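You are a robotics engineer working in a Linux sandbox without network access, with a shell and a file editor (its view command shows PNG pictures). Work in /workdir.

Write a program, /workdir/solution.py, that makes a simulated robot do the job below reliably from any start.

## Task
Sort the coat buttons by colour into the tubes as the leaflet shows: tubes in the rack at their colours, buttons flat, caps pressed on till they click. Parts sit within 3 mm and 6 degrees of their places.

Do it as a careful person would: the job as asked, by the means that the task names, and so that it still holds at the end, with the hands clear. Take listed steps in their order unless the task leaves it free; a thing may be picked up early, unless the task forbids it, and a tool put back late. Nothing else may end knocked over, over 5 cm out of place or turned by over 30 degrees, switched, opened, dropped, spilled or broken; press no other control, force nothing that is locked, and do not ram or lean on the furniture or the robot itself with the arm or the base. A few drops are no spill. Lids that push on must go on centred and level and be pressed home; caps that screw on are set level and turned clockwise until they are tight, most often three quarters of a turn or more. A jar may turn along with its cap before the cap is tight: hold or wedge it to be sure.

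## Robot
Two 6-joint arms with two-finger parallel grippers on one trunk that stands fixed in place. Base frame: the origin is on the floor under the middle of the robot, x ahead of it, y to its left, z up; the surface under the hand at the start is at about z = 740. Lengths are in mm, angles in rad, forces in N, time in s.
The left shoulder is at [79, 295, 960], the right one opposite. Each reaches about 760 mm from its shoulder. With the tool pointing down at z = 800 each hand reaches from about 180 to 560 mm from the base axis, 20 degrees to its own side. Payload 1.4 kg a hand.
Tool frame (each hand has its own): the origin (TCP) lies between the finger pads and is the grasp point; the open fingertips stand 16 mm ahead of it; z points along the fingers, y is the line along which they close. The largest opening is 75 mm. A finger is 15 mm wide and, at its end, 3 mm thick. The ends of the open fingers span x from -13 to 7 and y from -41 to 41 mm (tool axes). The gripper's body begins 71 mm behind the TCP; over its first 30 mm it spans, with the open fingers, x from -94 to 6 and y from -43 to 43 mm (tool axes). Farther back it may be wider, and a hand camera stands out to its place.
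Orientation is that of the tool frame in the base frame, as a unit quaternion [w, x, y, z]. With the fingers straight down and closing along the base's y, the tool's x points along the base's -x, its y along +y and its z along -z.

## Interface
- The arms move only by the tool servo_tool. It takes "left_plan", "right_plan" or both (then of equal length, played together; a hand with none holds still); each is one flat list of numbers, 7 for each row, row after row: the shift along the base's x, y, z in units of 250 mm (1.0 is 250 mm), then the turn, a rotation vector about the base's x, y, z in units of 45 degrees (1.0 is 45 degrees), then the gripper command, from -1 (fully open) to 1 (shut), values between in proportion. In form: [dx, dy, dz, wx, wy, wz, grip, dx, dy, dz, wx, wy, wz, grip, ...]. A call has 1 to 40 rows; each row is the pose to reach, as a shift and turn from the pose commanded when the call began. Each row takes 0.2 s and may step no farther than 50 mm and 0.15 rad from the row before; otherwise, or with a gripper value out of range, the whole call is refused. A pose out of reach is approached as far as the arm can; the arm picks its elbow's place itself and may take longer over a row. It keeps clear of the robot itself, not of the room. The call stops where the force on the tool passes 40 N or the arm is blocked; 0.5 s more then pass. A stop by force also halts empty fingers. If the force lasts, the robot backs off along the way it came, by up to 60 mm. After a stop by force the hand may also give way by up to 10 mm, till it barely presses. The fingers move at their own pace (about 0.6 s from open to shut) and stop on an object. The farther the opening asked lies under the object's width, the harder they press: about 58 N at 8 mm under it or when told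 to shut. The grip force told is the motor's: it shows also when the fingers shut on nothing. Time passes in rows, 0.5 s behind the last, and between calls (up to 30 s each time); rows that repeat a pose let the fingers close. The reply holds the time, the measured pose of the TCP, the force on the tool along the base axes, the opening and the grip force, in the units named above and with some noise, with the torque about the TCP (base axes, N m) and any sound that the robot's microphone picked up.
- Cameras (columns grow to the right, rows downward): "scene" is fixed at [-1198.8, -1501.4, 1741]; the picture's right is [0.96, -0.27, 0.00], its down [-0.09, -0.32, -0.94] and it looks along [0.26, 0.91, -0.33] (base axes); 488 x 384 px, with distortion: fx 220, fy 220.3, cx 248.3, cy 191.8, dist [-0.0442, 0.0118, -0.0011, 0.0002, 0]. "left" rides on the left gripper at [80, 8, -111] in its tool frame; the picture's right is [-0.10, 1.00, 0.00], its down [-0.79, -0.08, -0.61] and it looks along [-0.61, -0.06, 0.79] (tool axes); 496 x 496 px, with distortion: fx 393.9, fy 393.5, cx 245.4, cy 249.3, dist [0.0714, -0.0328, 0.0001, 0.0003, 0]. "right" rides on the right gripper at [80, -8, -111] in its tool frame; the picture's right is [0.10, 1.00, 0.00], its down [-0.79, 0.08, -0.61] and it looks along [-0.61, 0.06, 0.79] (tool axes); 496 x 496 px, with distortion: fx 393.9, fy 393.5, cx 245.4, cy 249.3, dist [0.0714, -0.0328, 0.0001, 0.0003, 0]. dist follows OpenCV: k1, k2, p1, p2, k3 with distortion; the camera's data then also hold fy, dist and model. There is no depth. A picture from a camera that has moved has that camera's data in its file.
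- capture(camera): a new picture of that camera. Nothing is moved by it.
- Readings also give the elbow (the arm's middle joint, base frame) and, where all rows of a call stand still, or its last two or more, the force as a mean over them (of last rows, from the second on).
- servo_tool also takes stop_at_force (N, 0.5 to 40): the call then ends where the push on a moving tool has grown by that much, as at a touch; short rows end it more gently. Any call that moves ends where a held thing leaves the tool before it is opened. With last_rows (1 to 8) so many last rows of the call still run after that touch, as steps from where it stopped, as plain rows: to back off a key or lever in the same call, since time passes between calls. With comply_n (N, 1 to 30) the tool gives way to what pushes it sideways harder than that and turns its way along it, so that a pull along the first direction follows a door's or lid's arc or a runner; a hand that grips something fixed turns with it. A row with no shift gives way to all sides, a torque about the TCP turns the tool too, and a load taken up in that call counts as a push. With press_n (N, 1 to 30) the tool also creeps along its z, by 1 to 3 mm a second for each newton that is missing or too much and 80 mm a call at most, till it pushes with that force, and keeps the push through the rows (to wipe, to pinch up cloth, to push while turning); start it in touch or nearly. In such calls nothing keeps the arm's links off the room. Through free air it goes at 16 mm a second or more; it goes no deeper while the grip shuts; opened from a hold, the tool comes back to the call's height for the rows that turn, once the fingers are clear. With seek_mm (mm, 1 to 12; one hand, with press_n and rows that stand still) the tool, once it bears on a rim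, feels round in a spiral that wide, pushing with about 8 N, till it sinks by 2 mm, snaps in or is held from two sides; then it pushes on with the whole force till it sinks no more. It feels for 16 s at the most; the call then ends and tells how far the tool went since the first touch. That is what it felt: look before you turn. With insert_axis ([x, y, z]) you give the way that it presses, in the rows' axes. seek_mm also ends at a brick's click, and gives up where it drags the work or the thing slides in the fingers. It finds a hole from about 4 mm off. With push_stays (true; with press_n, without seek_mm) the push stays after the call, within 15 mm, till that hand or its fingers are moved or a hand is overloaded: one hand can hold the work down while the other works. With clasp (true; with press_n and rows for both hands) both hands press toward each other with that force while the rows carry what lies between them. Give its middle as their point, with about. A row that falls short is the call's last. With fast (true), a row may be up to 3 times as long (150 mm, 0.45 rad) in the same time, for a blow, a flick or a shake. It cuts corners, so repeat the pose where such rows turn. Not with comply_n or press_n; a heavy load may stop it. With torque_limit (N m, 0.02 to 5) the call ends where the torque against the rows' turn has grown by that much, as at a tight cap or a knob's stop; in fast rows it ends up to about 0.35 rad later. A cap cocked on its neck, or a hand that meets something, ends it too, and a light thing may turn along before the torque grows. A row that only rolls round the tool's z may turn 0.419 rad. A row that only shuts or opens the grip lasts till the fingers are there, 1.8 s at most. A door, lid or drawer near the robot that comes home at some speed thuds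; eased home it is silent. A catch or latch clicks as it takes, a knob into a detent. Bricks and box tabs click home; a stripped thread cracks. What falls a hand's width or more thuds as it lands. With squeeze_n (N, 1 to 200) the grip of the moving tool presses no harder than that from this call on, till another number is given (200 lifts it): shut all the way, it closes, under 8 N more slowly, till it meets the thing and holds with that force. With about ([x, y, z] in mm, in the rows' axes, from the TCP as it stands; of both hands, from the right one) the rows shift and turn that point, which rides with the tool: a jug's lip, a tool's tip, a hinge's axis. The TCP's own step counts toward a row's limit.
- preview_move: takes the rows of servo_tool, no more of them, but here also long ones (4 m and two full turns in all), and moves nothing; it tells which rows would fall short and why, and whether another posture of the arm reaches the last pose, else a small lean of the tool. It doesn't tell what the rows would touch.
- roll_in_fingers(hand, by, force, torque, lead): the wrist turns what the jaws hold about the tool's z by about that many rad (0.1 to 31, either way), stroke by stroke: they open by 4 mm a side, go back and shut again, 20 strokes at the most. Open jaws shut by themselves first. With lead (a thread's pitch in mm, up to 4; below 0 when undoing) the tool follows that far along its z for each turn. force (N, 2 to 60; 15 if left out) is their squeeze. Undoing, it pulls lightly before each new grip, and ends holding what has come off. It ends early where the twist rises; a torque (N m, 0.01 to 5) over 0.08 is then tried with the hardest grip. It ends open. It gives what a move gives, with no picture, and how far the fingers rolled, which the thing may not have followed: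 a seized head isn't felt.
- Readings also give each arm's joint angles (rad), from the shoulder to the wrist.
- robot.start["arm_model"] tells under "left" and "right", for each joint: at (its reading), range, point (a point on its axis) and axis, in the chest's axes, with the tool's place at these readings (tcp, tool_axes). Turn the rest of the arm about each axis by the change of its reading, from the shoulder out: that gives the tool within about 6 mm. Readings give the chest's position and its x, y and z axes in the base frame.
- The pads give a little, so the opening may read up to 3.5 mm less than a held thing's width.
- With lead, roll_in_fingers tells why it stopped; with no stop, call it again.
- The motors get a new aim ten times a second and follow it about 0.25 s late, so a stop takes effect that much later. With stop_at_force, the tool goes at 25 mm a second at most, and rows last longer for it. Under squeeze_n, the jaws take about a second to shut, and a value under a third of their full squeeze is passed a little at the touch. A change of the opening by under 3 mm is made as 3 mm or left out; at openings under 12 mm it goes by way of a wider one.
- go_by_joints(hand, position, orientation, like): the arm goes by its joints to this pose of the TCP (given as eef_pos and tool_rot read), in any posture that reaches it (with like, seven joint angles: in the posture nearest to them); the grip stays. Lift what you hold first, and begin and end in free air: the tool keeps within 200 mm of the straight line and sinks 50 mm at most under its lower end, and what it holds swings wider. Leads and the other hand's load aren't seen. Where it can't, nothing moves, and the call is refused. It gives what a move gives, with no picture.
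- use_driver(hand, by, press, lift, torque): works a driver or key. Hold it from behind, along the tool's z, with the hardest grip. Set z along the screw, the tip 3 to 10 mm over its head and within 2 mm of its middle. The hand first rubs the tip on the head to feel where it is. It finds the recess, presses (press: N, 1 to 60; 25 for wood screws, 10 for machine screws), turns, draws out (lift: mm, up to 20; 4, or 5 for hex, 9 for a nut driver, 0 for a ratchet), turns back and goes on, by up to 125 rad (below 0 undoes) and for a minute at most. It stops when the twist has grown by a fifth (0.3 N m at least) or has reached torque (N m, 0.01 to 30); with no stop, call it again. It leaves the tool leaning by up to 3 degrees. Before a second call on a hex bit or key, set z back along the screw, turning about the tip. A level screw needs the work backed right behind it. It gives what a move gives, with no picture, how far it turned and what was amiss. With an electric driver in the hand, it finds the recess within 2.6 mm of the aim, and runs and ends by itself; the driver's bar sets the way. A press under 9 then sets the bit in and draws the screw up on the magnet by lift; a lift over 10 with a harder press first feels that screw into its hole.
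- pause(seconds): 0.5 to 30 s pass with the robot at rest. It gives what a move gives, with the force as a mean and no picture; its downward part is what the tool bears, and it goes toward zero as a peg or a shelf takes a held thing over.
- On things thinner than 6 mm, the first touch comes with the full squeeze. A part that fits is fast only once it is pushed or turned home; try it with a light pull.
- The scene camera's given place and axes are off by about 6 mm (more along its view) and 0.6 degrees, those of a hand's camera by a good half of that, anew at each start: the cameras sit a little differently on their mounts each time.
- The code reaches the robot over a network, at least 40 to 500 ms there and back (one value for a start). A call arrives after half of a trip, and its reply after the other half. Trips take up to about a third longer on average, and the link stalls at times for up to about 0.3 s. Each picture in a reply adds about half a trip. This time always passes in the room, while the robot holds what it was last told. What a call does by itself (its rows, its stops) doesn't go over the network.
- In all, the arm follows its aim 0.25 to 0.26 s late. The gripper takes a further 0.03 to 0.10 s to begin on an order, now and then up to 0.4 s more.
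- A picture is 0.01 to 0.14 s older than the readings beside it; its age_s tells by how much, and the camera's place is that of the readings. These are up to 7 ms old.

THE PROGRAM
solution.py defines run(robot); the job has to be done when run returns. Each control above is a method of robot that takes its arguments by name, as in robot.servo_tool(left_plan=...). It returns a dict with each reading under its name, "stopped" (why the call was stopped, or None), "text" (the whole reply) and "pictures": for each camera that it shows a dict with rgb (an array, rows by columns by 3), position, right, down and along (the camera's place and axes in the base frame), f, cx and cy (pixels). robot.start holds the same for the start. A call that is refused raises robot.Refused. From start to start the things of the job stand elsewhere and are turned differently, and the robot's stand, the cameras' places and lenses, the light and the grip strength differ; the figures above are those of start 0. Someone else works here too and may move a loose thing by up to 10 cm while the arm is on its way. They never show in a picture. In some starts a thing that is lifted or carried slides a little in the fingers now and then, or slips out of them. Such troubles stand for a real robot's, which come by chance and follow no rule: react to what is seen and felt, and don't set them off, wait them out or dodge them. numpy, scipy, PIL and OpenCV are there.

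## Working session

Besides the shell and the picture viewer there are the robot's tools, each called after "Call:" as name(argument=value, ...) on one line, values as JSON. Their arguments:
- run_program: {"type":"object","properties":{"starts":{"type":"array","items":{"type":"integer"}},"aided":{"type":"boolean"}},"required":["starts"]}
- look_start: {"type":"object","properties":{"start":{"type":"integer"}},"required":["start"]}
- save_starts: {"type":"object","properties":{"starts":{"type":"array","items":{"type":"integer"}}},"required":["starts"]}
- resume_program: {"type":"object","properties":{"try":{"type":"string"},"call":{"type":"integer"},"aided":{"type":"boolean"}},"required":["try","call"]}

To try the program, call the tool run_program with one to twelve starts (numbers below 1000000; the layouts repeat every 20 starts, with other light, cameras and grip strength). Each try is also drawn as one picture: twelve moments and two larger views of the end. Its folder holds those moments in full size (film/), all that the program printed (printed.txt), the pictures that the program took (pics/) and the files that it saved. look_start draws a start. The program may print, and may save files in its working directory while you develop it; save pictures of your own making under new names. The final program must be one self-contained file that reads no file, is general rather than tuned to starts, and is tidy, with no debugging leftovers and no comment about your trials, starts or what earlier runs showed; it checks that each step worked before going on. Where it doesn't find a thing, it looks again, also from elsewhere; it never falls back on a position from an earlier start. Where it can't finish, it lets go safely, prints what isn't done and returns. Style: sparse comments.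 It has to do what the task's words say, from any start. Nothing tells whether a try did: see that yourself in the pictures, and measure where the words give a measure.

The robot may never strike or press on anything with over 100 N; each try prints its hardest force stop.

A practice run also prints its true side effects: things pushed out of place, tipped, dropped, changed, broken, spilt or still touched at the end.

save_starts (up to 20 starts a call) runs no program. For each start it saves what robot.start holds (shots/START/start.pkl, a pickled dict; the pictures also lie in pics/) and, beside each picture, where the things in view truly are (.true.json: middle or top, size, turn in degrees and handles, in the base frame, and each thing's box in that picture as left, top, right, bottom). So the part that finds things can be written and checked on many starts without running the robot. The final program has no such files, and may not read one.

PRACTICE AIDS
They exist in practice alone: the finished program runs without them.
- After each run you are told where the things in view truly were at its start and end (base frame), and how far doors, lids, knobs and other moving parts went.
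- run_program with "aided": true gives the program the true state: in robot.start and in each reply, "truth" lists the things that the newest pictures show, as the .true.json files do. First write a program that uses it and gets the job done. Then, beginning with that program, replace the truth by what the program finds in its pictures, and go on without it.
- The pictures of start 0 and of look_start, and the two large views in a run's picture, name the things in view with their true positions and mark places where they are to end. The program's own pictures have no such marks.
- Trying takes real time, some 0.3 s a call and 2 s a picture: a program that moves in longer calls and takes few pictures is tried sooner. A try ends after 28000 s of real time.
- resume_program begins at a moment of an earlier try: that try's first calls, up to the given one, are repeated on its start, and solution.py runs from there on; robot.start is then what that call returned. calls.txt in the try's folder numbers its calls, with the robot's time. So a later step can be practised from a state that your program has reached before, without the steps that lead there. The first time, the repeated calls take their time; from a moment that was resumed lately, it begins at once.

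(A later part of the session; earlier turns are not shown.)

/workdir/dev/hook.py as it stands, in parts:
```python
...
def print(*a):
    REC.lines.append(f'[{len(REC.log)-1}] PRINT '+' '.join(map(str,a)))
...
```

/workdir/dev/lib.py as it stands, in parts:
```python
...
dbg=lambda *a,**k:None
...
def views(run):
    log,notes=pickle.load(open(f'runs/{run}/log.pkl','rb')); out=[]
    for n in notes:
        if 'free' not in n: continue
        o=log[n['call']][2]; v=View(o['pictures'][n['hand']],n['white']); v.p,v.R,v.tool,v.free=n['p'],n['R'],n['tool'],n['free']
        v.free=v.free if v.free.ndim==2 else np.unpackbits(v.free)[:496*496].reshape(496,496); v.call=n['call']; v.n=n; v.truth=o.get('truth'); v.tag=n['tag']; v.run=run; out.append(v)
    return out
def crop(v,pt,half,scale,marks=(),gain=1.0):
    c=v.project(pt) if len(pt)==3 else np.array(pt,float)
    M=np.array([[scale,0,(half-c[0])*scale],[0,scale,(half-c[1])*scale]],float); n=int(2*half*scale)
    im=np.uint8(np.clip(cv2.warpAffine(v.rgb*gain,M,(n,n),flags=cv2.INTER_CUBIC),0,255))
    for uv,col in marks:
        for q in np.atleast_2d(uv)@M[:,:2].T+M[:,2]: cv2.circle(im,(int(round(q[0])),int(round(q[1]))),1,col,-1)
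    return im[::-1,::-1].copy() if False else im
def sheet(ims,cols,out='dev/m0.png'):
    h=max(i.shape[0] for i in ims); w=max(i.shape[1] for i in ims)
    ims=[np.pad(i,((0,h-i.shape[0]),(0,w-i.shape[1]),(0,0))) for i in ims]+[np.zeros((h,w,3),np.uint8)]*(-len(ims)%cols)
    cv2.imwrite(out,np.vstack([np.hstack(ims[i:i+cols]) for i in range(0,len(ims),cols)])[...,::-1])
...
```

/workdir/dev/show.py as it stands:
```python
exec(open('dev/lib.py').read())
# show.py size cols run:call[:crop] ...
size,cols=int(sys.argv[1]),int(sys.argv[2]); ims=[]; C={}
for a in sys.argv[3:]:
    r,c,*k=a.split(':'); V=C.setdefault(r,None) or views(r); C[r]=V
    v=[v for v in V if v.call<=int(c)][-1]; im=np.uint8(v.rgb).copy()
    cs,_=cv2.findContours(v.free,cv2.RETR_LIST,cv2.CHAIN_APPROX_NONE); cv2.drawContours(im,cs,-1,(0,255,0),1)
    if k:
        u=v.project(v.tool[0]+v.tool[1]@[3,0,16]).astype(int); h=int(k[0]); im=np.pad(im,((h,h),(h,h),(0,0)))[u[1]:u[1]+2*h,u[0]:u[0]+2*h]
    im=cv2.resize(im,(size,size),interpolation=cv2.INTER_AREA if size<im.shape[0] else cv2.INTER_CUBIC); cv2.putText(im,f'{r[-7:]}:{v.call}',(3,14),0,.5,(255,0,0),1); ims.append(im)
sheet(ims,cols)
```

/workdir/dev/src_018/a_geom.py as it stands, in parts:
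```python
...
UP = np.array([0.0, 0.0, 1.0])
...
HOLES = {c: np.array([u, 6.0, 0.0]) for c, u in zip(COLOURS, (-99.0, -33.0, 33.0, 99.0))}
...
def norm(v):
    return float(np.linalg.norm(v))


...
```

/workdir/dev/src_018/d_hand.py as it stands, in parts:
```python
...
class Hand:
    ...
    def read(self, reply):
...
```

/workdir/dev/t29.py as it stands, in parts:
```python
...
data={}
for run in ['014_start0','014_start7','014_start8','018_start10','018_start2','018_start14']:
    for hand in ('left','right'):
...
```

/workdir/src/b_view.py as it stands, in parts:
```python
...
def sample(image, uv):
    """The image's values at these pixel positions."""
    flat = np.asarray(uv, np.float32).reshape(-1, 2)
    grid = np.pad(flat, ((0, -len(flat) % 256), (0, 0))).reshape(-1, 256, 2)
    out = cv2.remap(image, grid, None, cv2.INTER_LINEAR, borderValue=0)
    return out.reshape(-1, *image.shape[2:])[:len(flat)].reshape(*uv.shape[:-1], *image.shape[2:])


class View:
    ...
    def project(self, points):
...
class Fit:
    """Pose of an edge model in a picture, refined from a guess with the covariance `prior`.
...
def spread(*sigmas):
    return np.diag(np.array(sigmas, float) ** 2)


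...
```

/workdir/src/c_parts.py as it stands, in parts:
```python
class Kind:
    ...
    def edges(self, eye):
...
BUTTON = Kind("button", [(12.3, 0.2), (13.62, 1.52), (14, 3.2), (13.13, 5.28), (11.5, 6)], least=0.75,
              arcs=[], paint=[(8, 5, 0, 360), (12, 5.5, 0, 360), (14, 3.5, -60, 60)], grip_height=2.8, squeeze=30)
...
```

```bash
cd /workdir && awk '/pick .* button/{n++} n>=7 && n<=8' runs/018_start10/dbg.txt | cut -c1-190 | head -60; awk '/pick .* cap/{n++} n>=1' runs/018_start10/dbg.txt | cut -c1-150 | head -60
```

```text
[1355] pick pink button left pitch 28 swing 0.0
[1359]   see pink button [-4.1 -4.3 -0.9] z 743.6
[1362]   see pink button [-0.9  0.1  0.2] z 743.9
[1370]     touch [ 3.4 -0.7  0.6] [4.6 2.7 1.8 1.6 1.1 0.8 0.6] N 5.0 F 8.4
[1371]   see pink button [ 2.3  0.3 -0.1] z 743.7
[1374]   grip miss [1.3 0.2 0.9] width 26.7 F 26.7
[1379]   held [-1.9 -0.1 -0.0] tilt [-0.0  0.5  0.0] share 0.97 seen 0.78 w 26.7
[1379]   tube [-0.3  0.2  0.1] tilt [-0.2 -0.2] share 0.91 seen 0.74
[1379]   aim off [-3.7 -0.6 17.8]
[1383]   held [-0.5  0.0 -0.1] tilt [-0.0 -0.0  0.0] share 0.39 seen 0.80 w 26.7
[1383]   wide [-2.8 -0.2  1.3] tilt [-0.2 -0.4  0.0] share 0.93 n 28 65
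[1383]   tube [-0.4  0.2  0.0] tilt [-0.3 -0.1] share 0.84 seen 0.67
[1383]   aim off [1.7 1.8 5.4]
[1407]     touch [ 1.0 -0.3 -4.7] [ 1.5  0.5  0.2  0.2 -2.6 -3.7 -3.5 -3.6 -4.2 -4.0 -4.7] N 4.1 F 4.3
[1408]   rack n 125 share 0.84 dt [-2.0 -0.2 -1.4] dr [0.2 0.0 0.0]
[1408]   held [0.7 0.3 0.0] tilt [ 0.0 -0.3 -0.0] share 0.61 seen 0.78 w 26.7
[1408]   wide [-0.0 -0.3  2.6] tilt [ 0.1  2.1 -0.0] share 0.65 n 43 48
[1408]   tube [-0.5 -0.1 -0.2] tilt [-0.1 -0.4] share 0.60 seen 0.39
[1408]   aim off [ 2.4  0.8 -3.5]
[1412]   TRUTH tube 593 41 771 t0; button 592 42 759 t0
[1414] pick pink button left pitch 28 swing 0.0
[1417]   see pink button [ 1.6 -4.6 -0.2] z 743.4
[1420]   see pink button [-1.6  0.6  0.8] z 744.1
[1428]     touch [ 2.2 -0.8 -0.0] [ 4.5  1.0  1.5  0.7  0.4  0.3 -0.0] N 4.6 F 6.0
[1429]   see pink button [ 0.1  0.3 -0.8] z 743.4
[1433]   grip miss [ 0.7 -0.3 -0.1] width 26.6 F 26.5
[1438]   rack n 121 share 0.85 dt [-0.5 -0.4  0.0] dr [0.0 0.1 0.0]
[1438]   held [-2.5 -0.1 -0.3] tilt [-0.1  0.3  0.0] share 0.94 seen 0.69 w 26.6
[1438]   tube [-0.8 -0.4 -0.1] tilt [-0.2 -0.6] share 0.85 seen 0.72
[1438]   aim off [-0.9  0.5 13.8]
[1441]   held [-1.1 -0.0 -0.1] tilt [-0.0  0.1  0.0] share 0.37 seen 0.74 w 26.6
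[1441]   wide [-2.2 -0.1 -0.6] tilt [-0.2  2.2  0.0] share 0.89 n 25 54
[1441]   tube [-0.7 -0.3 -0.1] tilt [ 0.0 -0.4] share 0.80 seen 0.62
[1441]   aim off [-0.4 -1.4  4.5]
[1457]     touch [ 2.7  0.4 -2.1] [ 2.0  0.7  0.8 -0.8 -0.8 -1.1 -1.2 -1.3 -2.2 -2.1 -2.1] N 4.7 F 4.2
[1458]   held [-0.0  0.0  0.0] tilt [-0.0 -0.0  0.0] share 0.95 seen 0.68 w 26.6
[1458]   tube [-0.7 -0.1 -0.3] tilt [-0.3 -0.4] share 0.75 seen 0.59
[1458]   aim off [ 5.4  0.7 -0.9]
[1462]   TRUTH tube 593 42 771 t0; button 593 43 759 t0; button 593 42 765 t0
[1734] pick blue cap right pitch 44 swing 0.0
[1737]   see blue cap [ 4.6 -0.5 -2.0] z 742.7
[1740]   see blue cap [1.1 1.1 1.5] z 744.2
[1747]     touch [ 4.0 -0.2  4.9] [6.0 6.0 5.6 5.6 5.0 4.9] N 4.5 F 7.3
[1748]   see blue cap [-0.9  1.3  4.0] z 748.2
[1756]   grip miss [0.2 0.1 0.1] width 42.2 F 15.6
[1761]   rack n 49 share 0.46 dt [-0.1  0.4  0.6] dr [0.1 0.0 0.0]
[1766]   rack n 328 share 0.97 dt [ 3.0  2.0 -0.2] dr [ 0.1 -0.2  0.4]
[1770]   held [ 1.0  0.3 -0.2] tilt [ 0.2 -1.4 -0.2] share 0.94 seen 0.85 w 42.2
[1770]   tube [ 0.1  0.1 -0.0] tilt [ 0.3 -0.2] share 0.67 seen 0.88
[1770]   aim off [-7.3  2.6 15.4]
[1776]   held [ 0.9  0.3 -0.2] tilt [ 0.2 -1.5 -0.2] share 0.92 seen 0.85 w 42.2
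[1776]   tube [ 0.1 -0.0 -0.0] tilt [ 0.1 -0.2] share 0.60 seen 0.61
[1776]   aim off [ 0.0 -0.3  6.3]
[1793]     touch [  2.4   0.1 -13.0] [  1.6  -2.9  -8.8  -9.3  -9.5 -10.1 -10.4  -9.7 -10.9 -11.8 -11.4 -12.1 -12.0 -12.4 -12.6 -12.6 -13.0] N 4.1 F 4
[1798] press blue left pitch 9
[1801]   rack n 217 share 0.94 dt [-2.9 -2.0  0.2] dr [ 0.1  0.1 -0.5]
[1801]   cap [0.6 0.2 0.0] tilt [1.0 0.6] share 0.69
[1814]     touch [ 1.3 -0.7 -0.9] [ 5.8  4.0  1.7  1.4 -0.5 -0.4 -0.7 -0.9] N 4.1 F 5.8
[1815]     8 -0.6 0.4 -1.1 F [ 7.0 -0.1  9.5]
[1816]     10 -1.8 0.4 -1.8 F [-8.5 -0.5  8.6]
[1817]     12 -1.8 0.7 -2.3 F [-3.6 -1.8  9.9]
[1818] HEARD heard: snap
[1818]     14 -1.3 0.4 -3.4 F [ 7.7 -0.4 13.7]
[1820]   TRUTH tube 545 165 771 t0; button 546 164 765 t0; button 546 166 759 t0; button 544 166 771 t0
[1823] pick yellow cap right pitch 39 swing 0.0
[1826]   see yellow cap [-7.0 -1.9 -1.0] z 743.8
[1830]   see yellow cap [ 1.1 -0.5  0.8] z 744.7
[1841]     touch [ 3.1 -0.4  1.4] [6.1 3.0 2.6 2.6 2.3 1.6 1.6 1.7 1.1 1.4] N 4.4 F 4.3
[1842]   see yellow cap [-5.8  1.3  0.4] z 745.0
[1851]   grip miss [-0.1  0.4  0.4] width 42.2 F 16.4
[1856]   held [-1.5 -0.2  0.0] tilt [ 0.2 -0.1 -0.1] share 0.80 seen 0.85 w 42.2
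[1856]   tube [-0.7 -0.4 -0.2] tilt [ 0.6 -0.4] share 0.85 seen 0.66
[1856]   aim off [-1.9  0.8 13.3]
[1860]   held [-1.5 -0.2  0.0] tilt [ 0.2 -0.1 -0.1] share 0.79 seen 0.85 w 42.2
[1860]   tube [-0.3 -0.4 -0.2] tilt [ 0.5 -0.1] share 0.50 seen 0.33
[1860]   aim off [0.7 1.6 5.5]
[1889]     touch [  1.5  -0.4 -11.2] [  3.5  -0.5  -2.6  -6.4  -6.3  -8.7  -8.1  -8.9  -9.6  -9.3 -10.4 -10.5 -10.8 -11.0 -10.8 -11.2] N 4.0 F 6.8
[1894] press yellow left pitch 18
[1897]   cap [ 0.4 -0.1 -0.3] tilt [0.1 0.1] share 0.59
[1916]     touch [-0.0 -1.2 -0.5] [ 5.1  4.3  1.5  0.6  0.7 -0.2 -0.5 -0.2 -0.5] N 4.5 F 5.7
[1917]     8 -0.1 0.4 -0.6 F [ 6.7 -0.5  8.8]
[1918]     10 -0.2 1.4 -1.5 F [2.1 0.4 9.1]
[1919]     12 0.1 0.9 -2.1 F [ 5.3 -0.3 12.5]
[1920]     14 -0.2 1.2 -3.0 F [ 0.1  0.5 13.5]
[1921]     16 -0.7 1.1 -3.7 F [-5.5  0.9 15.2]
[1922] HEARD heard: snap
[1922]     18 -0.8 0.4 -5.1 F [-1.7  0.5 18.4]
[1924]   TRUTH tube 570 103 771 t0; button 571 103 771 t0; button 571 103 765 t0; button 569 103 759 t0
[1927] pick pink cap right pitch 37 swing 0.0
[1930]   see pink cap [10.1  2.1 -2.8] z 742.1
[1933]   see pink cap [0.5 1.0 1.2] z 743.3
[1949]     touch [ 2.6 -0.2  5.6] [6.1 5.6 5.6] N 8.6 F 12.1
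[1950]   see pink cap [-10.3  -1.7   4.7] z 748.0
[1954]   grip miss [-2.0 -0.1 -1.0] width 42.1 F 16.0
[1959]   held [ 0.0  0.0 -0.0] tilt [ 0.0  0.0 -0.0] share 0.20 seen 0.85 w 42.1
[1959]   wide [-3.1  0.0 -1.1] tilt [ 0.6 -1.4 -0.0] share 0.63 n 25 77
[1959]   tube [-0.3 -0.2 -0.1] tilt [ 0.5 -0.3] share 0.60 seen 0.62
[1959]   aim off [-3.9  0.6 12.1]
[1963]   held [-2.2 -0.0 -0.5] tilt [-0.1 -0.5  0.1] share 0.35 seen 0.84 w 42.1
```

```bash
cd /workdir && grep -E "TRUTH.* t([3-9]|[0-9][0-9]+)(;|$)" runs/018_start10/dbg.txt | cut -c1-200; grep -E "touch|grip miss|see .*button" runs/018_start10/dbg.txt | awk '/button/{b=1} b' | grep -B3 "grip miss" | grep -E "see .*button" | awk '{print $NF}' | tr '\n' ' '; echo; ls runs/014_start0; grep -n "def put_button" -A42 runs/014_start0/solution.py | cut -c1-170; grep -n "def pick" -A40 runs/014_start0/solution.py | cut -c1-170
```

```text
[1593]   TRUTH tube 614 -21 775 t18; button 616 -20 763 t18
[1730]   TRUTH tube 614 -21 777 t36; button 620 -19 767 t36; button 616 -20 772 t36
742.5 743.6 743.5 745.1 742.6 744.7 744.7 744.4 744.8 744.4 745.7 744.2 743.9 743.7 744.1 743.4 743.3 744.2 740.5 744.5 739.3 742.7 
calls.txt
dbg.txt
film
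film.png
log.pkl
pics
printed.txt
solution.py
1094:    def put_button(self, colour):
1095-        hand = self.pick(BUTTON, colour, self.hole(colour) + UP * TUBE.height)
1096-        p, R = self.bring(hand, colour, TUBE.height)
1097-        for above in (14, 7):
1098-            hand.step(p + UP * above, R)
1099-        hand.settle(p + UP * 4, R, within=1.0)
1100-        p, R = self.aim(hand, colour, TUBE.height)
1101-        ok = hand.settle(p + UP * 1.5, R, within=0.5, height=1.0, tries=15)
1102-        for above in (0.5, -0.5, -1.5, -2.5, -3.5, -4.5):
1103-            hand.step(p + UP * above, R)
1104-            dbg('print', text=f'    down {(hand.pose()[0] - p) @ rot(UP * hand.heading)} lead {hand.lead()}')  #dbg
1105-        p, R = self.aim(hand, colour, TUBE.height)
1106-        dbg('truth', near=self.hole(colour))  #dbg
1107-        self.let_go(hand)
1108-        self.in_rack[colour] += 1
1109-        hand.move((p + UP * 30, R))
1110-        hand.look()
1111-        dbg('truth', near=self.hole(colour))  #dbg
1112-
1113-    def put_cap(self, colour):
1114-        hand = self.pick(CAP, colour, self.hole(colour) + UP * (TUBE.height - CAP_DEPTH))
1115-        p, R = self.bring(hand, colour, TUBE.height)
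1116-        for above in (14, 7):
1117-            hand.step(p + UP * above, R)
1118-        p, R = self.aim(hand, colour, TUBE.height)
1119-        hand.settle(p + UP * 2.5, R, within=0.7, height=1.2)
1120-        for above in (0, -3, -6, -9):
1121-            hand.step(p + UP * above, R)
1122-            dbg('print', text=f'    down {(hand.pose()[0] - p) @ rot(UP * hand.heading)}')  #dbg
1123-        self.feel_down(hand, 7)
1124-        dbg('print', text=f'  set {(hand.pose()[0] - p) @ rot(UP * hand.heading)}')  #dbg
1125-        self.let_go(hand)
1126-        self.capped.add(colour)
1127-        hand.move((p + UP * 30, R))
1128-        hand.look()
1129-        dbg('truth', near=self.hole(colour))  #dbg
1130-        self.press_cap(colour)
1131-
1132-    def press_cap(self, colour):
1133-        top = self.hole(colour) + UP * (TUBE.height + 6)
1134-        for pitch in np.arange(0, 0.9, 0.04):
1135-            for hand in sorted(self.hands, key=lambda hand: norm(top - hand.chain.shoulder)):
1136-                for heading, (high, low, _) in self.approaches(hand, top, pitch, 0):
982:    def pick(self, kind, colour, goal):
983-        part = self.locate(kind, colour)
984-        hand, pitch, heading, setting = self.plan(part, goal)
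985-        hand.heading = setting
986-        dbg('print', text=f'pick {part} {hand.name} pitch {np.degrees(pitch):.0f} swing {heading - hand.bearing(part.t):.1f} {hand.heading - hand.bearing(goal):.1f}')
987-
988-        def pose(height):
989-            return grip_pose(part.t + UP * height, heading, pitch)
990-
991-        hand.set_jaws(2 * kind.radius + 16)
992-        self.travel(hand, *pose(dict(button=45, tube=62, cap=58)[kind.name]))
993-        part.colour, part.sure = self.see_again(hand, part, TRAY_Z, 3.0), True
994-        if part.colour != colour:
995-            raise Trouble(f"what seemed a {colour} {kind.name} is a {part}")
996-        if kind is not TUBE:
997-            hand.step(*pose(kind.height + 14))
998-            self.see_again(hand, part, part.t[2], 3.0)
999-        for above in (18, 9, 3)[kind is not TUBE:]:
1000-            hand.step(*pose(kind.grip_height + above))
1001-        if kind is BUTTON:
1002-            hand.step(*pose(kind.grip_height))
1003-            self.feel_down(hand)
1004-            floor = self.lowest(hand, *hand.pose())
1005-            dbg('print', text=f'  floor {floor:.1f}')  #dbg
1006-            self.see_again(hand, part, floor, 0.3)
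1007-            part.t[2] = floor
1008-            hand.relax()
1009-            hand.settle(*pose(kind.grip_height), within=1.2, height=0.5, tries=15)
1010-        else:
1011-            hand.settle(*pose(kind.grip_height), within=1.0, height=1.5)
1012-        hand.jaws(0, rows=6, squeeze_n=kind.squeeze)
1013-        p, R = hand.pose()
1014-        dbg('print', text=f'  grip miss {(p - pose(kind.grip_height)[0]) @ rot(UP * heading)} width {hand.width} F {hand.reply[hand.name + "_gripper_force"]}')  #dbg
1015-        self.loose.remove(part)
1016-        if not -4.5 < hand.width - 2 * kind.radius < 1.5:
1017-            hand.jaws(2 * kind.radius + 16)
1018-            raise Trouble(f"the {part} was missed")
1019-        hand.held = Part(kind, part.colour, (part.t - p) @ R * [1, 0, 1], R.T)
1020-        return hand
1021-
1022-    # Setting a part down
```

```bash
cd /workdir && cat dev/e7.py | head -90; head -c 2500 runs/020_start10/dbg.txt
```

```text
import itertools
def band(h, J):
    return np.array([2.5, 3 + 0.027 * abs(J[2, 1]), 8.5, 8.5, 6, 6]) / 1000
_read = Hand.read
def drive2(h, q, stride):
    a0, j0 = h.q_aim, h.joints
    r = h.drive([q], stride)
    return r
def track(h):
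    moved, led = h.joints - h.j_last, h.q_aim - h.a_last
    h.u = np.clip(h.u + (led - moved) / band(h, h.chain.forward(h.q)[2]), -1, 1)
    h.u = np.where((np.abs(moved) > 0.0035) & (moved * led > 0), np.sign(moved), h.u)
    h.j_last, h.a_last = h.joints, h.q_aim
SUBSETS = [np.array((1, *s, 1, 1), bool) for s in itertools.product((1, 0), repeat=3)]
def step_c(h, p, R, stride=8.0, share=0.7, subsets=SUBSETS, W=np.array([1, 1, 0.7, 25, 25, 25])):
    track(h)
    q = h.solve(p, R, h.q_goal); h.q_goal = q
    p1, R1, J0 = h.forward(h.q, h.play)
    J, miss = J0 * W[:, None], np.r_[p - p1, rotvec(R @ R1.T)] * W
    levers = np.linalg.norm(J, axis=0); half = band(h, J0)
    best = None
    for s in subsets:
        change = np.zeros(6); A = J[:, s]
        change[s] = np.linalg.solve(A.T @ A + 100 * np.eye(s.sum()), A.T @ miss)
        slack = np.maximum(0, share - np.sign(change) * h.u) * half
        cost = norm(miss - J @ change) ** 2 + norm(s * levers * (0.001 + 0.25 * slack + 0.05 * np.abs(change))) ** 2
        if best is None or cost < best[0]:
            best = cost, change + np.sign(change) * slack * np.minimum(1, levers * np.abs(change) / 0.6)
    return h.drive([h.q_aim + best[1]], stride)

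def run(robot):
    job = Job(robot); h = job.right
    job.park(job.left); job.park(h)
    h.u, h.j_last, h.a_last = np.zeros(6), h.joints, h.q_aim
    rng = np.random.default_rng(0); old = Hand.step
    variants = dict(A=lambda p, R, stride=8.0: old(h, p, R, stride), B=lambda p, R, stride=8.0: step_c(h, p, R, stride, subsets=SUBSETS[:1]), C=lambda p, R, stride=8.0: step_c(h, p, R, stride))
    for r, pitch in ((400, 0.0), (520, 0.34), (570, 0.5), (610, 0.6)):
        for name, f in variants.items():
            h.step = f; res = []
            for rep in range(4):
                b = -0.1 * rep; R = attitude(b, pitch); H = rot(UP * b); p = np.array([79.0, -295, 0]) + H @ [r, 0, 825]
                h.move((p + H @ [-70, 20, 50], R), (p + UP * 45 + H @ [-6, 0, 0], R), rest=1); h.step(p + UP * 25, R, 20.0)
                n = 0; low = 99; q = p + np.r_[rng.normal(0, 2, 2), 0]
                for goal, within, height in ((q + UP * 6, 1.5, 2.5), (p + UP * 2.5, 0.7, 1.3)):
                    for _ in range(14):
                        miss = h.pose()[0] - goal
                        if norm(miss[:2]) < within and abs(miss[2]) < height: break
                        h.step(goal + UP * max(0.45 * (miss[2] - 4), min(norm(miss[:2]) - 2 * within, 8), 0), R); n += 1; low = min(low, h.pose()[0][2] - p[2])
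                path = [(h.pose()[0] - p) @ H]
                while path[-1][2] > -5 and len(path) < 12:
                    h.step(np.r_[p[:2], h.pose()[0][2] - 2], R); path.append((h.pose()[0] - p) @ H)
                P = np.array(path); lat = np.linalg.norm(P[:, :2], axis=1)
                res.append((n, low, len(P) - 1, np.interp(0.5, -P[:, 2], lat), lat.max(), np.degrees(norm(rotvec(h.pose()[1] @ R.T)))))
            res = np.array(res); print(r, name, 'steps', res[:, 0].astype(int), 'lowest', res[:, 1], 'down', res[:, 2].astype(int), 'at rim', res[:, 3], 'worst', res[:, 4], 'turn', res[:, 5])
    job.park(h)
[54] PRINT 400 A steps [5 3 8 8] lowest [3.2 2.8 1.7 1.0] down [6 4 4 6] at rim [1.1 0.6 0.9 0.7] worst [1.7 0.8 1.0 1.8] turn [0.0 0.4 0.4 0.5]
[118] PRINT 400 B steps [14 11  6 10] lowest [0.5 3.3 1.9 2.9] down [3 3 4 5] at rim [0.7 1.4 1.2 0.7] worst [2.0 1.9 2.1 1.7] turn [0.7 0.9 0.3 0.3]
[190] PRINT 400 C steps [ 9  8  8 13] lowest [ 0.1  2.2 -0.5  1.1] down [6 6 7 7] at rim [1.5 0.9 0.6 0.6] worst [1.6 2.7 1.3 1.2] turn [2.8 4.5 4.9 5.3]
[256] PRINT 520 A steps [ 9  9 14 11] lowest [ 0.3 -1.9  0.7  0.4] down [4 2 6 3] at rim [0.6 0.4 0.1 0.8] worst [3.3 1.1 0.8 1.1] turn [0.1 0.2 0.2 0.4]
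[341] PRINT 520 B steps [19  6 10 17] lowest [-1.4  2.7 -3.4 -0.1] down [7 5 6 7] at rim [3.8 1.0 2.1 1.0] worst [5.6 2.1 3.6 2.7] turn [0.5 0.8 0.1 0.2]
[419] PRINT 520 C steps [ 9  6 13 18] lowest [-0.4 -1.4 -4.4 -7.5] down [4 6 9 5] at rim [1.1 0.2 0.6 0.9] worst [1.3 1.5 1.6 0.9] turn [2.8 1.9 3.6 5.4]
[484] PRINT 570 A steps [12 15  6 11] lowest [-3.7 -1.5 -1.4 -3.8] down [3 3 4 3] at rim [0.6 0.8 1.3 0.7] worst [1.0 0.9 1.9 1.6] turn [0.4 0.8 0.1 0.3]
[570] PRINT 570 B steps [12 14 15 21] lowest [-2.3 -1.2 -4.2 -6.6] down [2 5 6 3] at rim [0.6 5.4 1.0 1.0] worst [1.6 5.7 7.6 1.0] turn [0.6 1.1 1.1 0.4]
[648] PRINT 570 C steps [ 4 19 12 17] lowest [  0.6 -10.4  -0.4  -0.4] down [7 0 7 4] at rim [1.2 0.7 0.4 0.3] worst [1.4 0.7 1.1 1.2] turn [1.3 3.5 3.5 1.9]
```

```bash
cd /workdir && grep -n "TRUTH.*button" runs/018_start10/dbg.txt | cut -c1-60 | head -12; grep "TRUTH.*button" runs/014_start7/dbg.txt | cut -c1-7 | tr '\n' ' '; cat > dev/t31.py <<'E'
exec(open('dev/lib.py').read())
import re
ims=[]
for run in ('014_start7','018_start10'):
    V={v.call:v for v in views(run)}
    L=[l for l in open(f'runs/{run}/dbg.txt') if 'TRUTH' in l and 'button' in l]
    n=0
    for l in L:
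        c=int(re.match(r'\[(\d+)',l).group(1))
        if c in V and not V[c].n['held'] and n<10:
            v=V[c]; n+=1
            t,R=v.n['rack']; H=[t+R@h for h in HOLES.values()]; h=min(H,key=lambda h:norm(h[:2]-v.tool[0][:2]))
            ims.append(crop(v,h+UP*8,60,2.2)[::-1,::-1].copy())
sheet(ims,5)
E
python3 dev/t31.py
```

```text
315:[1087]   TRUTH tube 545 165 771 t0; button 545 166 759 t
332:[1145]   TRUTH tube 544 165 771 t0; button 545 164 765 t
349:[1201]   TRUTH tube 544 165 771 t0; button 545 164 765 t
368:[1257]   TRUTH tube 569 103 771 t0; button 569 104 759 t
386:[1305]   TRUTH tube 569 103 771 t0; button 569 104 765 t
403:[1353]   TRUTH tube 569 103 771 t0; button 570 103 771 t
423:[1412]   TRUTH tube 593 41 771 t0; button 592 42 759 t0
442:[1462]   TRUTH tube 593 42 771 t0; button 593 43 759 t0;
466:[1525]   TRUTH tube 593 41 771 t0; button 593 42 771 t0;
499:[1593]   TRUTH tube 614 -21 775 t18; button 616 -20 763 
547:[1730]   TRUTH tube 614 -21 777 t36; button 620 -19 767 
572:[1820]   TRUTH tube 545 165 771 t0; button 546 164 765 t
[266]   [270]   [307]   [311]   [371]   [375]   [415]   [419]   [455]   [459]   [508]   [512]   [562]   [566]   [600]   [604]   [638]   [642]   [687]   [691]   [735]   [739]   [947]   [1027]  
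```

View /workdir/dev/m0.png

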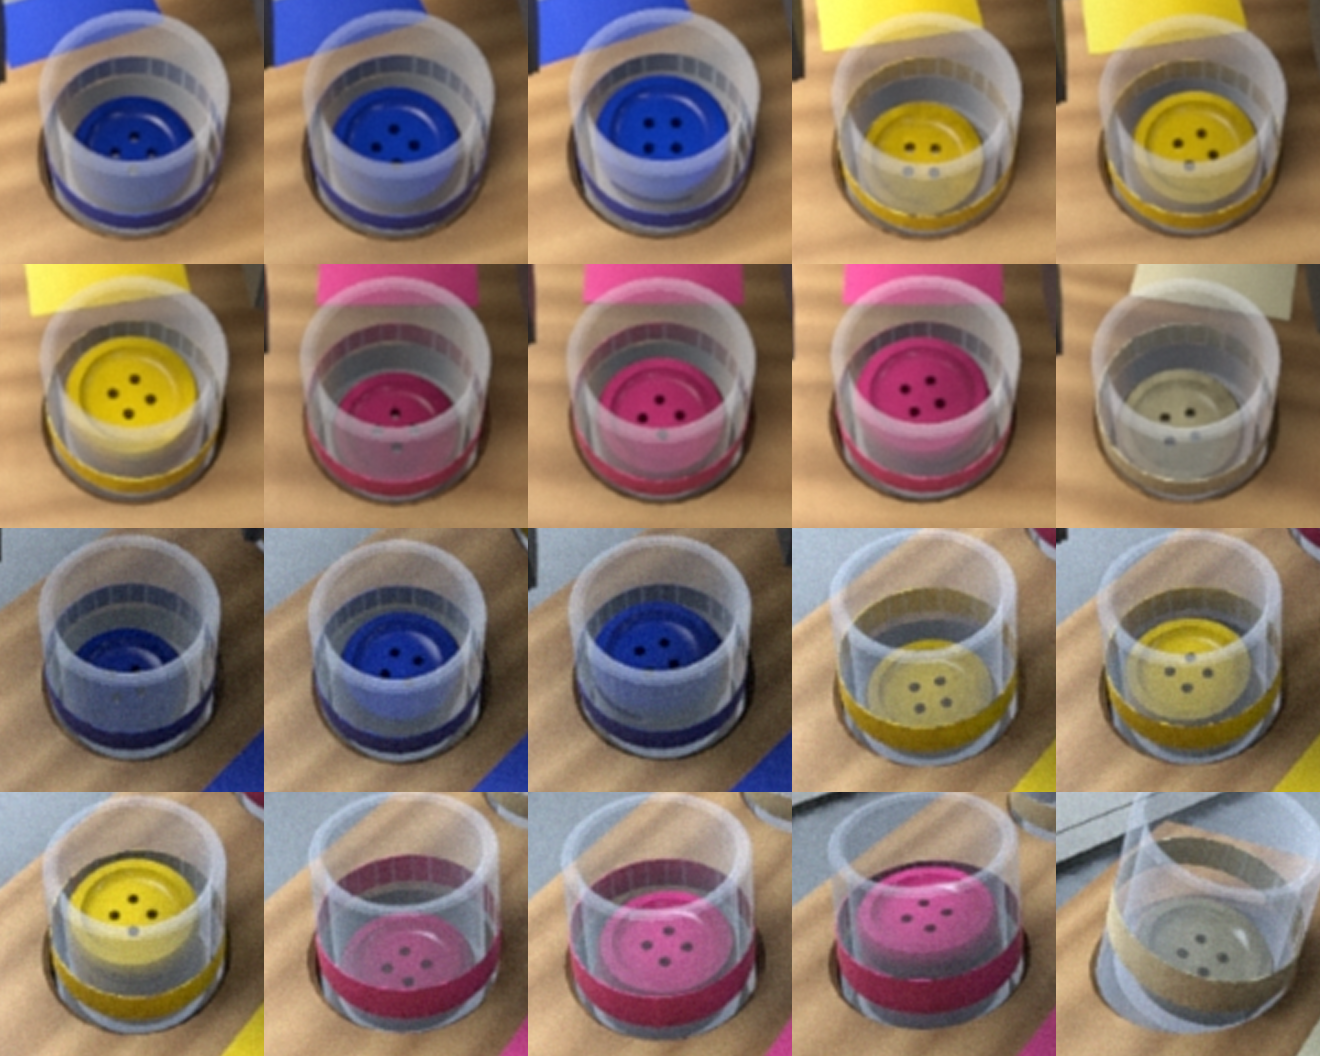

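```bash
cd /workdir && cat > dev/t31.py <<'E'
exec(open('dev/lib.py').read())
import re
def far_edges(eye):
    p,t=BUTTON.edges(eye); k=p[:,:2]@eye[:2]<0.3*14*norm(eye[:2]); return p[k],t[k]
for run in ('014_start7','014_start0','014_start8','018_start10'):
    V={v.call:v for v in views(run)}
    for l in open(f'runs/{run}/dbg.txt'):
        if not('TRUTH' in l and 'button' in l and 'cap' not in l): continue
        c=int(re.match(r'\[(\d+)',l).group(1))
        if c not in V or V[c].n['held']: continue
        v=V[c]; t,R=v.n['rack']
        rf=Fit(v,rack_model,t,R,spread(4,4,3,.01,.01,.02),start=10); t,R=rf.t,rf.R
        col=min(HOLES,key=lambda c:norm((t+R@HOLES[c]-v.tool[0])[:2])); h=t+R@HOLES[col]-UP*12
        tf=Fit(v,seated_tube_edges,h,R,spread(.7,.7,.4,.015,.015,.001),start=2.5)
        out=[]
        for n in range(4):
            f=Fit(v,far_edges,tf.t+R[:,2]*(4+6*n),R,spread(.6,.6,.3,.005,.005,.001),start=1.7,faint=1.0)
            g=Fit(v,BUTTON.edges,tf.t+R[:,2]*(4+6*n),R,spread(.6,.6,.3,.005,.005,.001),start=1.7,faint=1.0)
            out.append(f'{f.share:.2f}/{g.share:.2f}')
        print(run[-7:],c,col[:3],l.count('button'),f'tube {tf.share:.2f} {tf.x[:3]}',' '.join(out))
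E
python3 dev/t31.py
```

```text
_start7 270 blu 1 tube 0.87 [-0.51 -0.06  0.02] 0.96/0.88 0.09/0.23 0.30/0.21 0.41/0.30
_start7 311 blu 2 tube 0.89 [-0.46  0.09 -0.  ] 0.28/0.32 0.78/0.52 0.30/0.27 0.46/0.32
_start7 375 blu 3 tube 0.87 [-0.5  -0.1   0.04] 0.53/0.44 0.26/0.28 0.83/0.34 0.40/0.31
_start7 419 yel 1 tube 0.75 [-0.2   0.    0.05] 0.58/0.53 0.06/0.17 0.23/0.16 0.45/0.33
_start7 459 yel 2 tube 0.71 [-0.23  0.05  0.  ] 0.30/0.34 0.72/0.43 0.22/0.27 0.43/0.34
_start7 512 yel 3 tube 0.79 [0.14 0.1  0.07] 0.41/0.43 0.22/0.42 0.83/0.49 0.31/0.30
_start7 566 pin 1 tube 0.89 [-0.19  0.37  0.03] 0.83/0.76 0.11/0.10 0.37/0.22 0.44/0.32
_start7 604 pin 2 tube 0.83 [-0.26  0.45 -0.01] 0.52/0.42 0.83/0.66 0.33/0.20 0.41/0.28
_start7 642 pin 3 tube 0.88 [-0.62 -0.2   0.07] 0.17/0.22 0.17/0.23 0.83/0.53 0.39/0.37
_start7 691 cre 1 tube 0.80 [-0.22  0.43  0.01] 0.70/0.61 0.06/0.18 0.08/0.10 0.43/0.30
_start7 739 cre 2 tube 0.80 [-0.44  0.36 -0.02] 0.34/0.32 0.62/0.53 0.17/0.34 0.34/0.24
_start0 244 blu 1 tube 0.97 [0.15 0.4  0.05] 0.98/0.37 0.15/0.36 0.30/0.28 0.46/0.28
_start0 306 blu 2 tube 0.98 [0.15 0.49 0.03] 0.50/0.42 0.44/0.41 0.30/0.21 0.50/0.30
_start0 351 blu 3 tube 0.95 [0.12 0.49 0.01] 0.17/0.27 0.33/0.42 0.80/0.50 0.46/0.30
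_start0 402 yel 1 tube 0.91 [-0.42 -0.26  0.06] 0.13/0.32 0.17/0.30 0.13/0.10 0.46/0.26
_start0 454 yel 2 tube 0.87 [-0.24 -0.35  0.09] 0.22/0.39 0.20/0.38 0.09/0.28 0.46/0.20
_start0 495 yel 3 tube 0.92 [-0.22 -0.27 -0.  ] 0.13/0.34 0.35/0.40 0.81/0.48 0.48/0.34
_start0 542 pin 1 tube 0.99 [-0.25  0.14 -0.22] 0.63/0.48 0.07/0.19 0.04/0.04 0.11/0.07
_start0 593 pin 2 tube 0.97 [-0.1   0.07 -0.14] 0.36/0.44 0.57/0.40 0.11/0.39 0.15/0.10
_start0 668 pin 3 tube 0.97 [ 0.23 -0.18 -0.09] 0.30/0.50 0.39/0.33 0.26/0.18 0.09/0.09
_start8 238 blu 1 tube 0.95 [ 0.08  0.27 -0.  ] 0.85/0.71 0.09/0.28 0.22/0.16 0.52/0.29
_start8 279 blu 2 tube 0.97 [0.07 0.51 0.02] 0.24/0.40 0.85/0.52 0.31/0.39 0.50/0.30
_start8 337 blu 3 tube 0.97 [ 0.04  0.49 -0.03] 0.11/0.28 0.43/0.56 0.83/0.50 0.46/0.38
_start8 378 yel 1 tube 0.90 [-0.16  0.02  0.02] 0.87/0.71 0.06/0.24 0.19/0.17 0.09/0.40
_start8 430 yel 2 tube 0.87 [-0.33  0.04  0.03] 0.30/0.42 0.74/0.69 0.19/0.26 0.37/0.31
_start8 487 yel 3 tube 0.86 [-0.54  0.47 -0.02] 0.34/0.52 0.46/0.42 0.89/0.61 0.15/0.38
_start8 530 pin 1 tube 0.90 [-0.04  0.51  0.03] 0.76/0.80 0.07/0.19 0.30/0.24 0.24/0.44
_start8 572 pin 2 tube 0.85 [-0.45  0.31  0.  ] 0.28/0.53 0.83/0.61 0.22/0.36 0.11/0.43
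_start8 612 pin 3 tube 0.87 [-0.42 -0.25  0.03] 0.19/0.32 0.39/0.37 0.93/0.59 0.45/0.49
_start8 659 cre 1 tube 0.78 [-0.41  0.55  0.06] 0.22/0.47 0.04/0.29 0.23/0.19 0.37/0.32
_start8 702 cre 2 tube 0.74 [-0.24  0.2   0.14] 0.51/0.56 0.64/0.61 0.25/0.27 0.15/0.43
_start8 820 yel 3 tube 0.46 [-0.12  0.4   0.06] 0.32/0.33 0.21/0.31 0.11/0.19 0.02/0.06
_start8 856 yel 3 tube 0.87 [-0.   -0.39 -0.07] 0.31/0.44 0.33/0.22 0.81/0.50 0.15/0.22
_start8 898 pin 2 tube 0.13 [-0.37 -0.4  -0.07] 0.02/0.19 0.00/0.03 0.02/0.04 0.00/0.01
_start8 929 pin 2 tube 0.31 [-0.75 -1.01 -0.13] 0.02/0.22 0.04/0.19 0.00/0.02 0.00/0.04
_start8 966 cre 2 tube 0.12 [-0.31 -0.09 -0.02] 0.02/0.10 0.00/0.02 0.00/0.02 0.00/0.02
_start8 1000 cre 2 tube 0.13 [0.04 0.2  0.03] 0.00/0.08 0.00/0.00 0.00/0.02 0.00/0.01
start10 1087 blu 1 tube 0.97 [0.16 0.39 0.02] 0.83/0.38 0.11/0.26 0.55/0.34 0.49/0.31
start10 1145 blu 2 tube 0.97 [-0.02  0.47 -0.01] 0.53/0.41 0.49/0.43 0.47/0.29 0.45/0.32
start10 1201 blu 3 tube 0.97 [0.1  0.32 0.01] 0.24/0.34 0.33/0.46 0.54/0.42 0.44/0.29
start10 1257 yel 1 tube 0.94 [ 0.1  -0.03  0.04] 0.85/0.81 0.44/0.36 0.20/0.14 0.20/0.13
start10 1305 yel 2 tube 0.92 [ 0.01 -0.42  0.09] 0.40/0.53 0.47/0.34 0.06/0.30 0.17/0.18
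start10 1353 yel 3 tube 0.93 [-0.09 -0.38  0.01] 0.32/0.48 0.32/0.32 0.51/0.31 0.34/0.42
start10 1412 pin 1 tube 0.95 [-0.21 -0.61 -0.01] 0.63/0.72 0.52/0.34 0.13/0.10 0.13/0.10
start10 1462 pin 2 tube 0.98 [-0.15  0.25 -0.03] 0.35/0.37 0.94/0.63 0.17/0.46 0.11/0.12
start10 1525 pin 3 tube 0.95 [-0.11 -0.33  0.06] 0.07/0.38 0.35/0.20 0.96/0.27 0.20/0.48
start10 1593 cre 1 tube 0.22 [0.21 0.02 0.07] 0.13/0.21 0.28/0.24 0.11/0.09 0.19/0.19
start10 1730 cre 2 tube 0.22 [ 0.02 -0.26  0.13] 0.19/0.20 0.26/0.27 0.33/0.24 0.22/0.20
```

```bash
cd /workdir && cat > dev/t31.py <<'E'
exec(open('dev/lib.py').read())
import re
def holes_score(view,t,face=4.6,r=4.3):
    x,y=np.meshgrid(*[np.arange(-8,8.1,0.25)]*2)
    patch=np.log(sample(view.image.max(2),view.project(t+np.stack([x,y,0*x+face],-1)))+20)
    ring=cv2.morphologyEx(patch,cv2.MORPH_BLACKHAT,cv2.getStructuringElement(cv2.MORPH_ELLIPSE,(15,15)))
    lines=[np.roll(patch,(dy,dx),(0,1)) for dy,dx in ((0,8),(0,-8),(8,0),(-8,0),(6,6),(-6,6),(6,-6),(-6,-6))]
    dark=np.sort(lines,0)[1]-patch
    sh=np.stack(np.meshgrid(*[np.arange(-5,6)]*2),-1).reshape(-1,1,1,2)
    a=np.radians(np.arange(0,90,6))[:,None]+np.arange(4)*np.pi/2
    uv=32+sh+4*r*np.stack([np.cos(a),np.sin(a)],-1)
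    d=np.sort(sample(dark,uv),-1)
    return d[...,1].max()
for run in ('014_start7','014_start0','014_start8','018_start10'):
    V={v.call:v for v in views(run)}
    for l in open(f'runs/{run}/dbg.txt'):
        if not('TRUTH' in l and 'button' in l and 'cap' not in l): continue
        c=int(re.match(r'\[(\d+)',l).group(1))
        if c not in V or V[c].n['held'] or c>810 and '014' in run: continue
        v=V[c]; t,R=v.n['rack']
        rf=Fit(v,rack_model,t,R,spread(4,4,3,.01,.01,.02),start=10); t,R=rf.t,rf.R
        col=min(HOLES,key=lambda c:norm((t+R@HOLES[c]-v.tool[0])[:2])); h=t+R@HOLES[col]-UP*12
        tf=Fit(v,seated_tube_edges,h,R,spread(.7,.7,.4,.015,.015,.001),start=2.5)
        k=l.count('button'); S=[holes_score(v,tf.t+UP*(4+6*n)) for n in range(4)]
        print(run[-7:],c,col[:3],k,'%.2f | %.2f'%(S[k-1],max(S[:k-1]+S[k:])),' '.join('%.2f'%holes_score(v,tf.t+UP*(4+6*(k-1)),f,r) for f,r in ((3.5,4.3),(5.6,4.3),(4.6,3.9),(4.6,4.7))))
E
python3 dev/t31.py
```

```text
_start7 270 blu 1 0.38 | 0.23 0.38 0.36 0.39 0.23
_start7 311 blu 2 0.47 | 0.26 0.47 0.49 0.52 0.28
_start7 375 blu 3 0.48 | 0.54 0.53 0.30 0.56 0.29
_start7 419 yel 1 0.13 | 0.01 0.13 0.13 0.13 0.11
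_start7 459 yel 2 0.51 | 0.20 0.55 0.29 0.62 0.24
_start7 512 yel 3 0.63 | 0.22 0.61 0.62 0.69 0.38
_start7 566 pin 1 0.05 | -0.01 0.06 0.05 0.09 -0.00
_start7 604 pin 2 0.54 | 0.58 0.54 0.34 0.61 0.30
_start7 642 pin 3 0.54 | -0.00 0.53 0.54 0.60 0.28
_start7 691 cre 1 0.19 | 0.08 0.19 0.19 0.17 0.18
_start7 739 cre 2 0.51 | 0.05 0.51 0.49 0.65 0.26
_start0 244 blu 1 0.16 | 0.04 0.16 0.17 0.16 0.16
_start0 306 blu 2 0.13 | 0.03 0.03 0.10 0.20 0.03
_start0 351 blu 3 0.40 | 0.27 0.56 -0.01 0.53 0.13
_start0 402 yel 1 0.14 | 0.03 0.14 0.14 0.14 0.08
_start0 454 yel 2 0.38 | 0.01 0.25 0.38 0.37 0.27
_start0 495 yel 3 0.64 | 0.01 0.62 0.51 0.67 0.33
_start0 542 pin 1 0.23 | 0.03 0.24 0.07 0.24 0.16
_start0 593 pin 2 0.33 | 0.06 0.30 0.32 0.35 0.17
_start0 668 pin 3 0.26 | 0.04 0.25 0.25 0.26 0.20
_start8 238 blu 1 0.04 | 0.01 0.05 0.02 0.05 0.03
_start8 279 blu 2 0.20 | 0.05 0.20 0.20 0.20 0.19
_start8 337 blu 3 0.47 | -0.00 0.51 0.36 0.53 0.31
_start8 378 yel 1 0.36 | 0.02 0.41 0.38 0.48 0.21
_start8 430 yel 2 0.64 | 0.61 0.61 0.53 0.67 0.35
_start8 487 yel 3 0.68 | 0.02 0.65 0.63 0.71 0.39
_start8 530 pin 1 0.47 | 0.02 0.44 0.44 0.50 0.28
_start8 572 pin 2 0.58 | 0.37 0.61 0.60 0.69 0.34
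_start8 612 pin 3 0.61 | 0.05 0.64 0.60 0.65 0.39
_start8 659 cre 1 0.55 | 0.02 0.56 0.52 0.61 0.32
_start8 702 cre 2 0.68 | 0.64 0.69 0.43 0.77 0.40
start10 1087 blu 1 0.12 | 0.04 0.11 0.12 0.13 0.09
start10 1145 blu 2 0.54 | 0.02 0.57 0.57 0.59 0.33
start10 1201 blu 3 0.53 | 0.03 0.56 0.30 0.61 0.22
start10 1257 yel 1 0.40 | -0.01 0.42 0.39 0.46 0.25
start10 1305 yel 2 0.43 | 0.00 0.43 0.32 0.46 0.24
start10 1353 yel 3 0.62 | 0.00 0.41 0.62 0.76 0.27
start10 1412 pin 1 0.28 | 0.04 0.30 0.13 0.31 0.19
start10 1462 pin 2 0.45 | 0.06 0.44 0.34 0.46 0.28
start10 1525 pin 3 0.38 | 0.00 0.40 0.33 0.41 0.24
start10 1593 cre 1 -0.01 | 0.00 -0.02 0.04 0.03 0.01
start10 1730 cre 2 0.03 | 0.12 0.03 0.01 0.02 0.03
```

```bash
cd /workdir && cat > dev/t32.py <<'E'
exec(open('dev/lib.py').read())
log,notes=pickle.load(open('runs/018_start10/log.pkl','rb'))
def show(a,b,h):
    for i in range(a,b):
        n,kw,o=log[i]
        if n=='capture': print(i,'   ','; '.join(f"{t['name'][-8:]} {np.array(t['centre']).astype(int)} t{t['tilt']}" for t in o['truth'] if norm(np.array(t['centre'][:2])-last[:2])<60))
        elif n=='servo_tool': last=np.array(o[h+'_eef_pos']); print(i,last,np.array(o[h+'_contact_force']),np.array(o[h+'_wrist_torque']),o[h+'_width'],np.array(o[h+'_elbow']).astype(int))
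show(1928,1953,'right'); show(1608,1613,'left')
E
python3 dev/t32.py; grep -A12 "^\[159[5-9]\] pick" runs/018_start10/dbg.txt | cut -c1-160; python3 dev/show.py 400 3 018_start10:1930 018_start10:1933 018_start10:1950 018_start10:1611 018_start10:1632 018_start10:1748
```

```text
1928 [ 454.  -275.3  857. ] [0.2 0.3 1.5] [-0.02  0.05  0.07] 60.2 [ 134 -296 1217]
1929 [ 448.3 -273.6  818.7] [0.  0.2 3.2] [0.01 0.11 0.03] 60.2 [ 158 -294 1211]
1930     tube cap [ 455 -273  751] t0
1931 [ 453.4 -271.8  791.6] [-3.1 -0.7  0.6] [-0.02  0.06  0.07] 60.2 [ 184 -293 1203]
1932 [ 460.2 -270.8  784.3] [0.1 0.1 1.6] [0.   0.04 0.04] 60.2 [ 192 -292 1199]
1933     tube cap [ 455 -273  751] t0
1934 [ 456.7 -270.9  769. ] [ 0.7 -0.1  0.7] [0.02 0.04 0.03] 60.2 [ 203 -290 1194]
1935 [ 459.1 -270.7  766.3] [-0.3  0.   3.2] [0.03 0.08 0.04] 60.2 [ 205 -291 1191]
1936 [ 461.6 -271.   765.7] [-2.9 -0.7  5.5] [-0.04  0.01  0.01] 60.2 [ 206 -290 1191]
1937 [ 461.5 -270.8  765.5] [-1.6 -0.1  6.6] [-0.12  0.11 -0.06] 60.2 [ 208 -291 1190]
1938 [ 461.3 -270.6  765.1] [-4.3 -0.3  6.6] [-0.15 -0.03 -0.13] 60.2 [ 208 -291 1190]
1939 [ 461.4 -270.7  764.9] [-1.6  0.2  7.2] [-0.18  0.09 -0.05] 60.2 [ 208 -291 1190]
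1940 [ 461.3 -270.5  764.8] [-1.6  0.3  8.7] [-0.23  0.08  0.  ] 60.2 [ 208 -291 1190]
1941 [ 461.2 -270.5  764.6] [-3.  -0.1  7.5] [-0.21  0.06  0.01] 60.2 [ 208 -290 1191]
1942 [ 461.1 -270.3  764.5] [-3.8  0.4 10.7] [-0.22  0.   -0.08] 60.2 [ 207 -290 1191]
1943 [ 461.3 -271.6  764.3] [-2.2  0.2 10.8] [-0.28  0.07 -0.05] 60.2 [ 208 -290 1190]
1944 [ 461.2 -271.6  764.2] [-3.7 -1.2 10. ] [-0.35  0.02 -0.02] 60.2 [ 209 -291 1190]
1945 [ 460.9 -270.9  764.4] [-2.3 -0.6  9.4] [-0.31  0.03 -0.03] 60.2 [ 208 -290 1190]
1946 [ 460.9 -271.7  764. ] [-1.9  0.4 10. ] [-0.34  0.   -0.04] 60.2 [ 208 -291 1190]
1947 [ 461.  -272.3  764.3] [-2.7  0.9  9.5] [-0.35 -0.09 -0.1 ] 60.2 [ 208 -291 1190]
1948 [ 461.  -271.7  763.9] [-4.2 -0.1 11.3] [-0.36 -0.06 -0.07] 60.2 [ 208 -291 1190]
1949 [ 461.  -272.2  763.8] [-3.2 -0.1 12.1] [-0.37 -0.04 -0.09] 60.2 [ 208 -291 1190]
1950     tube cap [ 459 -273  751] t0
1951 [ 463.6 -271.9  766.6] [-0.5 -0.4  1.7] [ 0.01 -0.04 -0.06] 60.2 [ 208 -291 1191]
1952 [ 450.3 -273.6  766.8] [ 2.7  1.8 -1.3] [-0.02 -0.04 -0.02] 60.2 [ 200 -291 1195]
1608 [483.4 259.1 764.7] [-2.4  1.7  4.3] [-0.05  0.08  0.  ] 44.5 [ 220  285 1183]
1609 [485.2 259.2 764.7] [-0.3  0.4  4.8] [0.08 0.1  0.06] 44.5 [ 220  286 1183]
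1610 [484.8 259.3 764.1] [-4.6  0.4  8.5] [0.   0.06 0.02] 44.5 [ 221  286 1182]
1611     t button [480 263 747] t0
1612 [478.3 262.1 846.6] [-0.3 -1.1 -2.6] [ 0.01 -0.05  0.03] 44.5 [ 163  291 1210]
[1595] pick cream button left pitch 37 swing 0.0
[1599]   see cream button [12.9  0.8 -3.8] z 740.2
[1603]   see cream button [ 4.8 -0.6 -1.3] z 738.8
[1610]     touch [3.0 0.2 4.6] [5.5 5.3 5.3 5.2 4.6] N 4.2 F 8.5
[1611] PRINT TROUBLE the cream button is not where it was
[1616] loose cream button [473.0 267.0]
[1618] pick cream button left pitch 37 swing 0.0
[1621]   see cream button [ 2.7 -4.6 -3.2] z 740.7
[1624]   see cream button [ 3.6  0.0 -1.0] z 739.6
[1631]     touch [ 3.2 -0.8  4.0] [6.0 4.7 4.5 4.6 4.2 4.0] N 4.7 F 7.0
[1632] PRINT TROUBLE the cream button is not where it was
[1637] loose cream button [474.0 267.0]
[1639] pick cream button left pitch 37 swing 0.0
```

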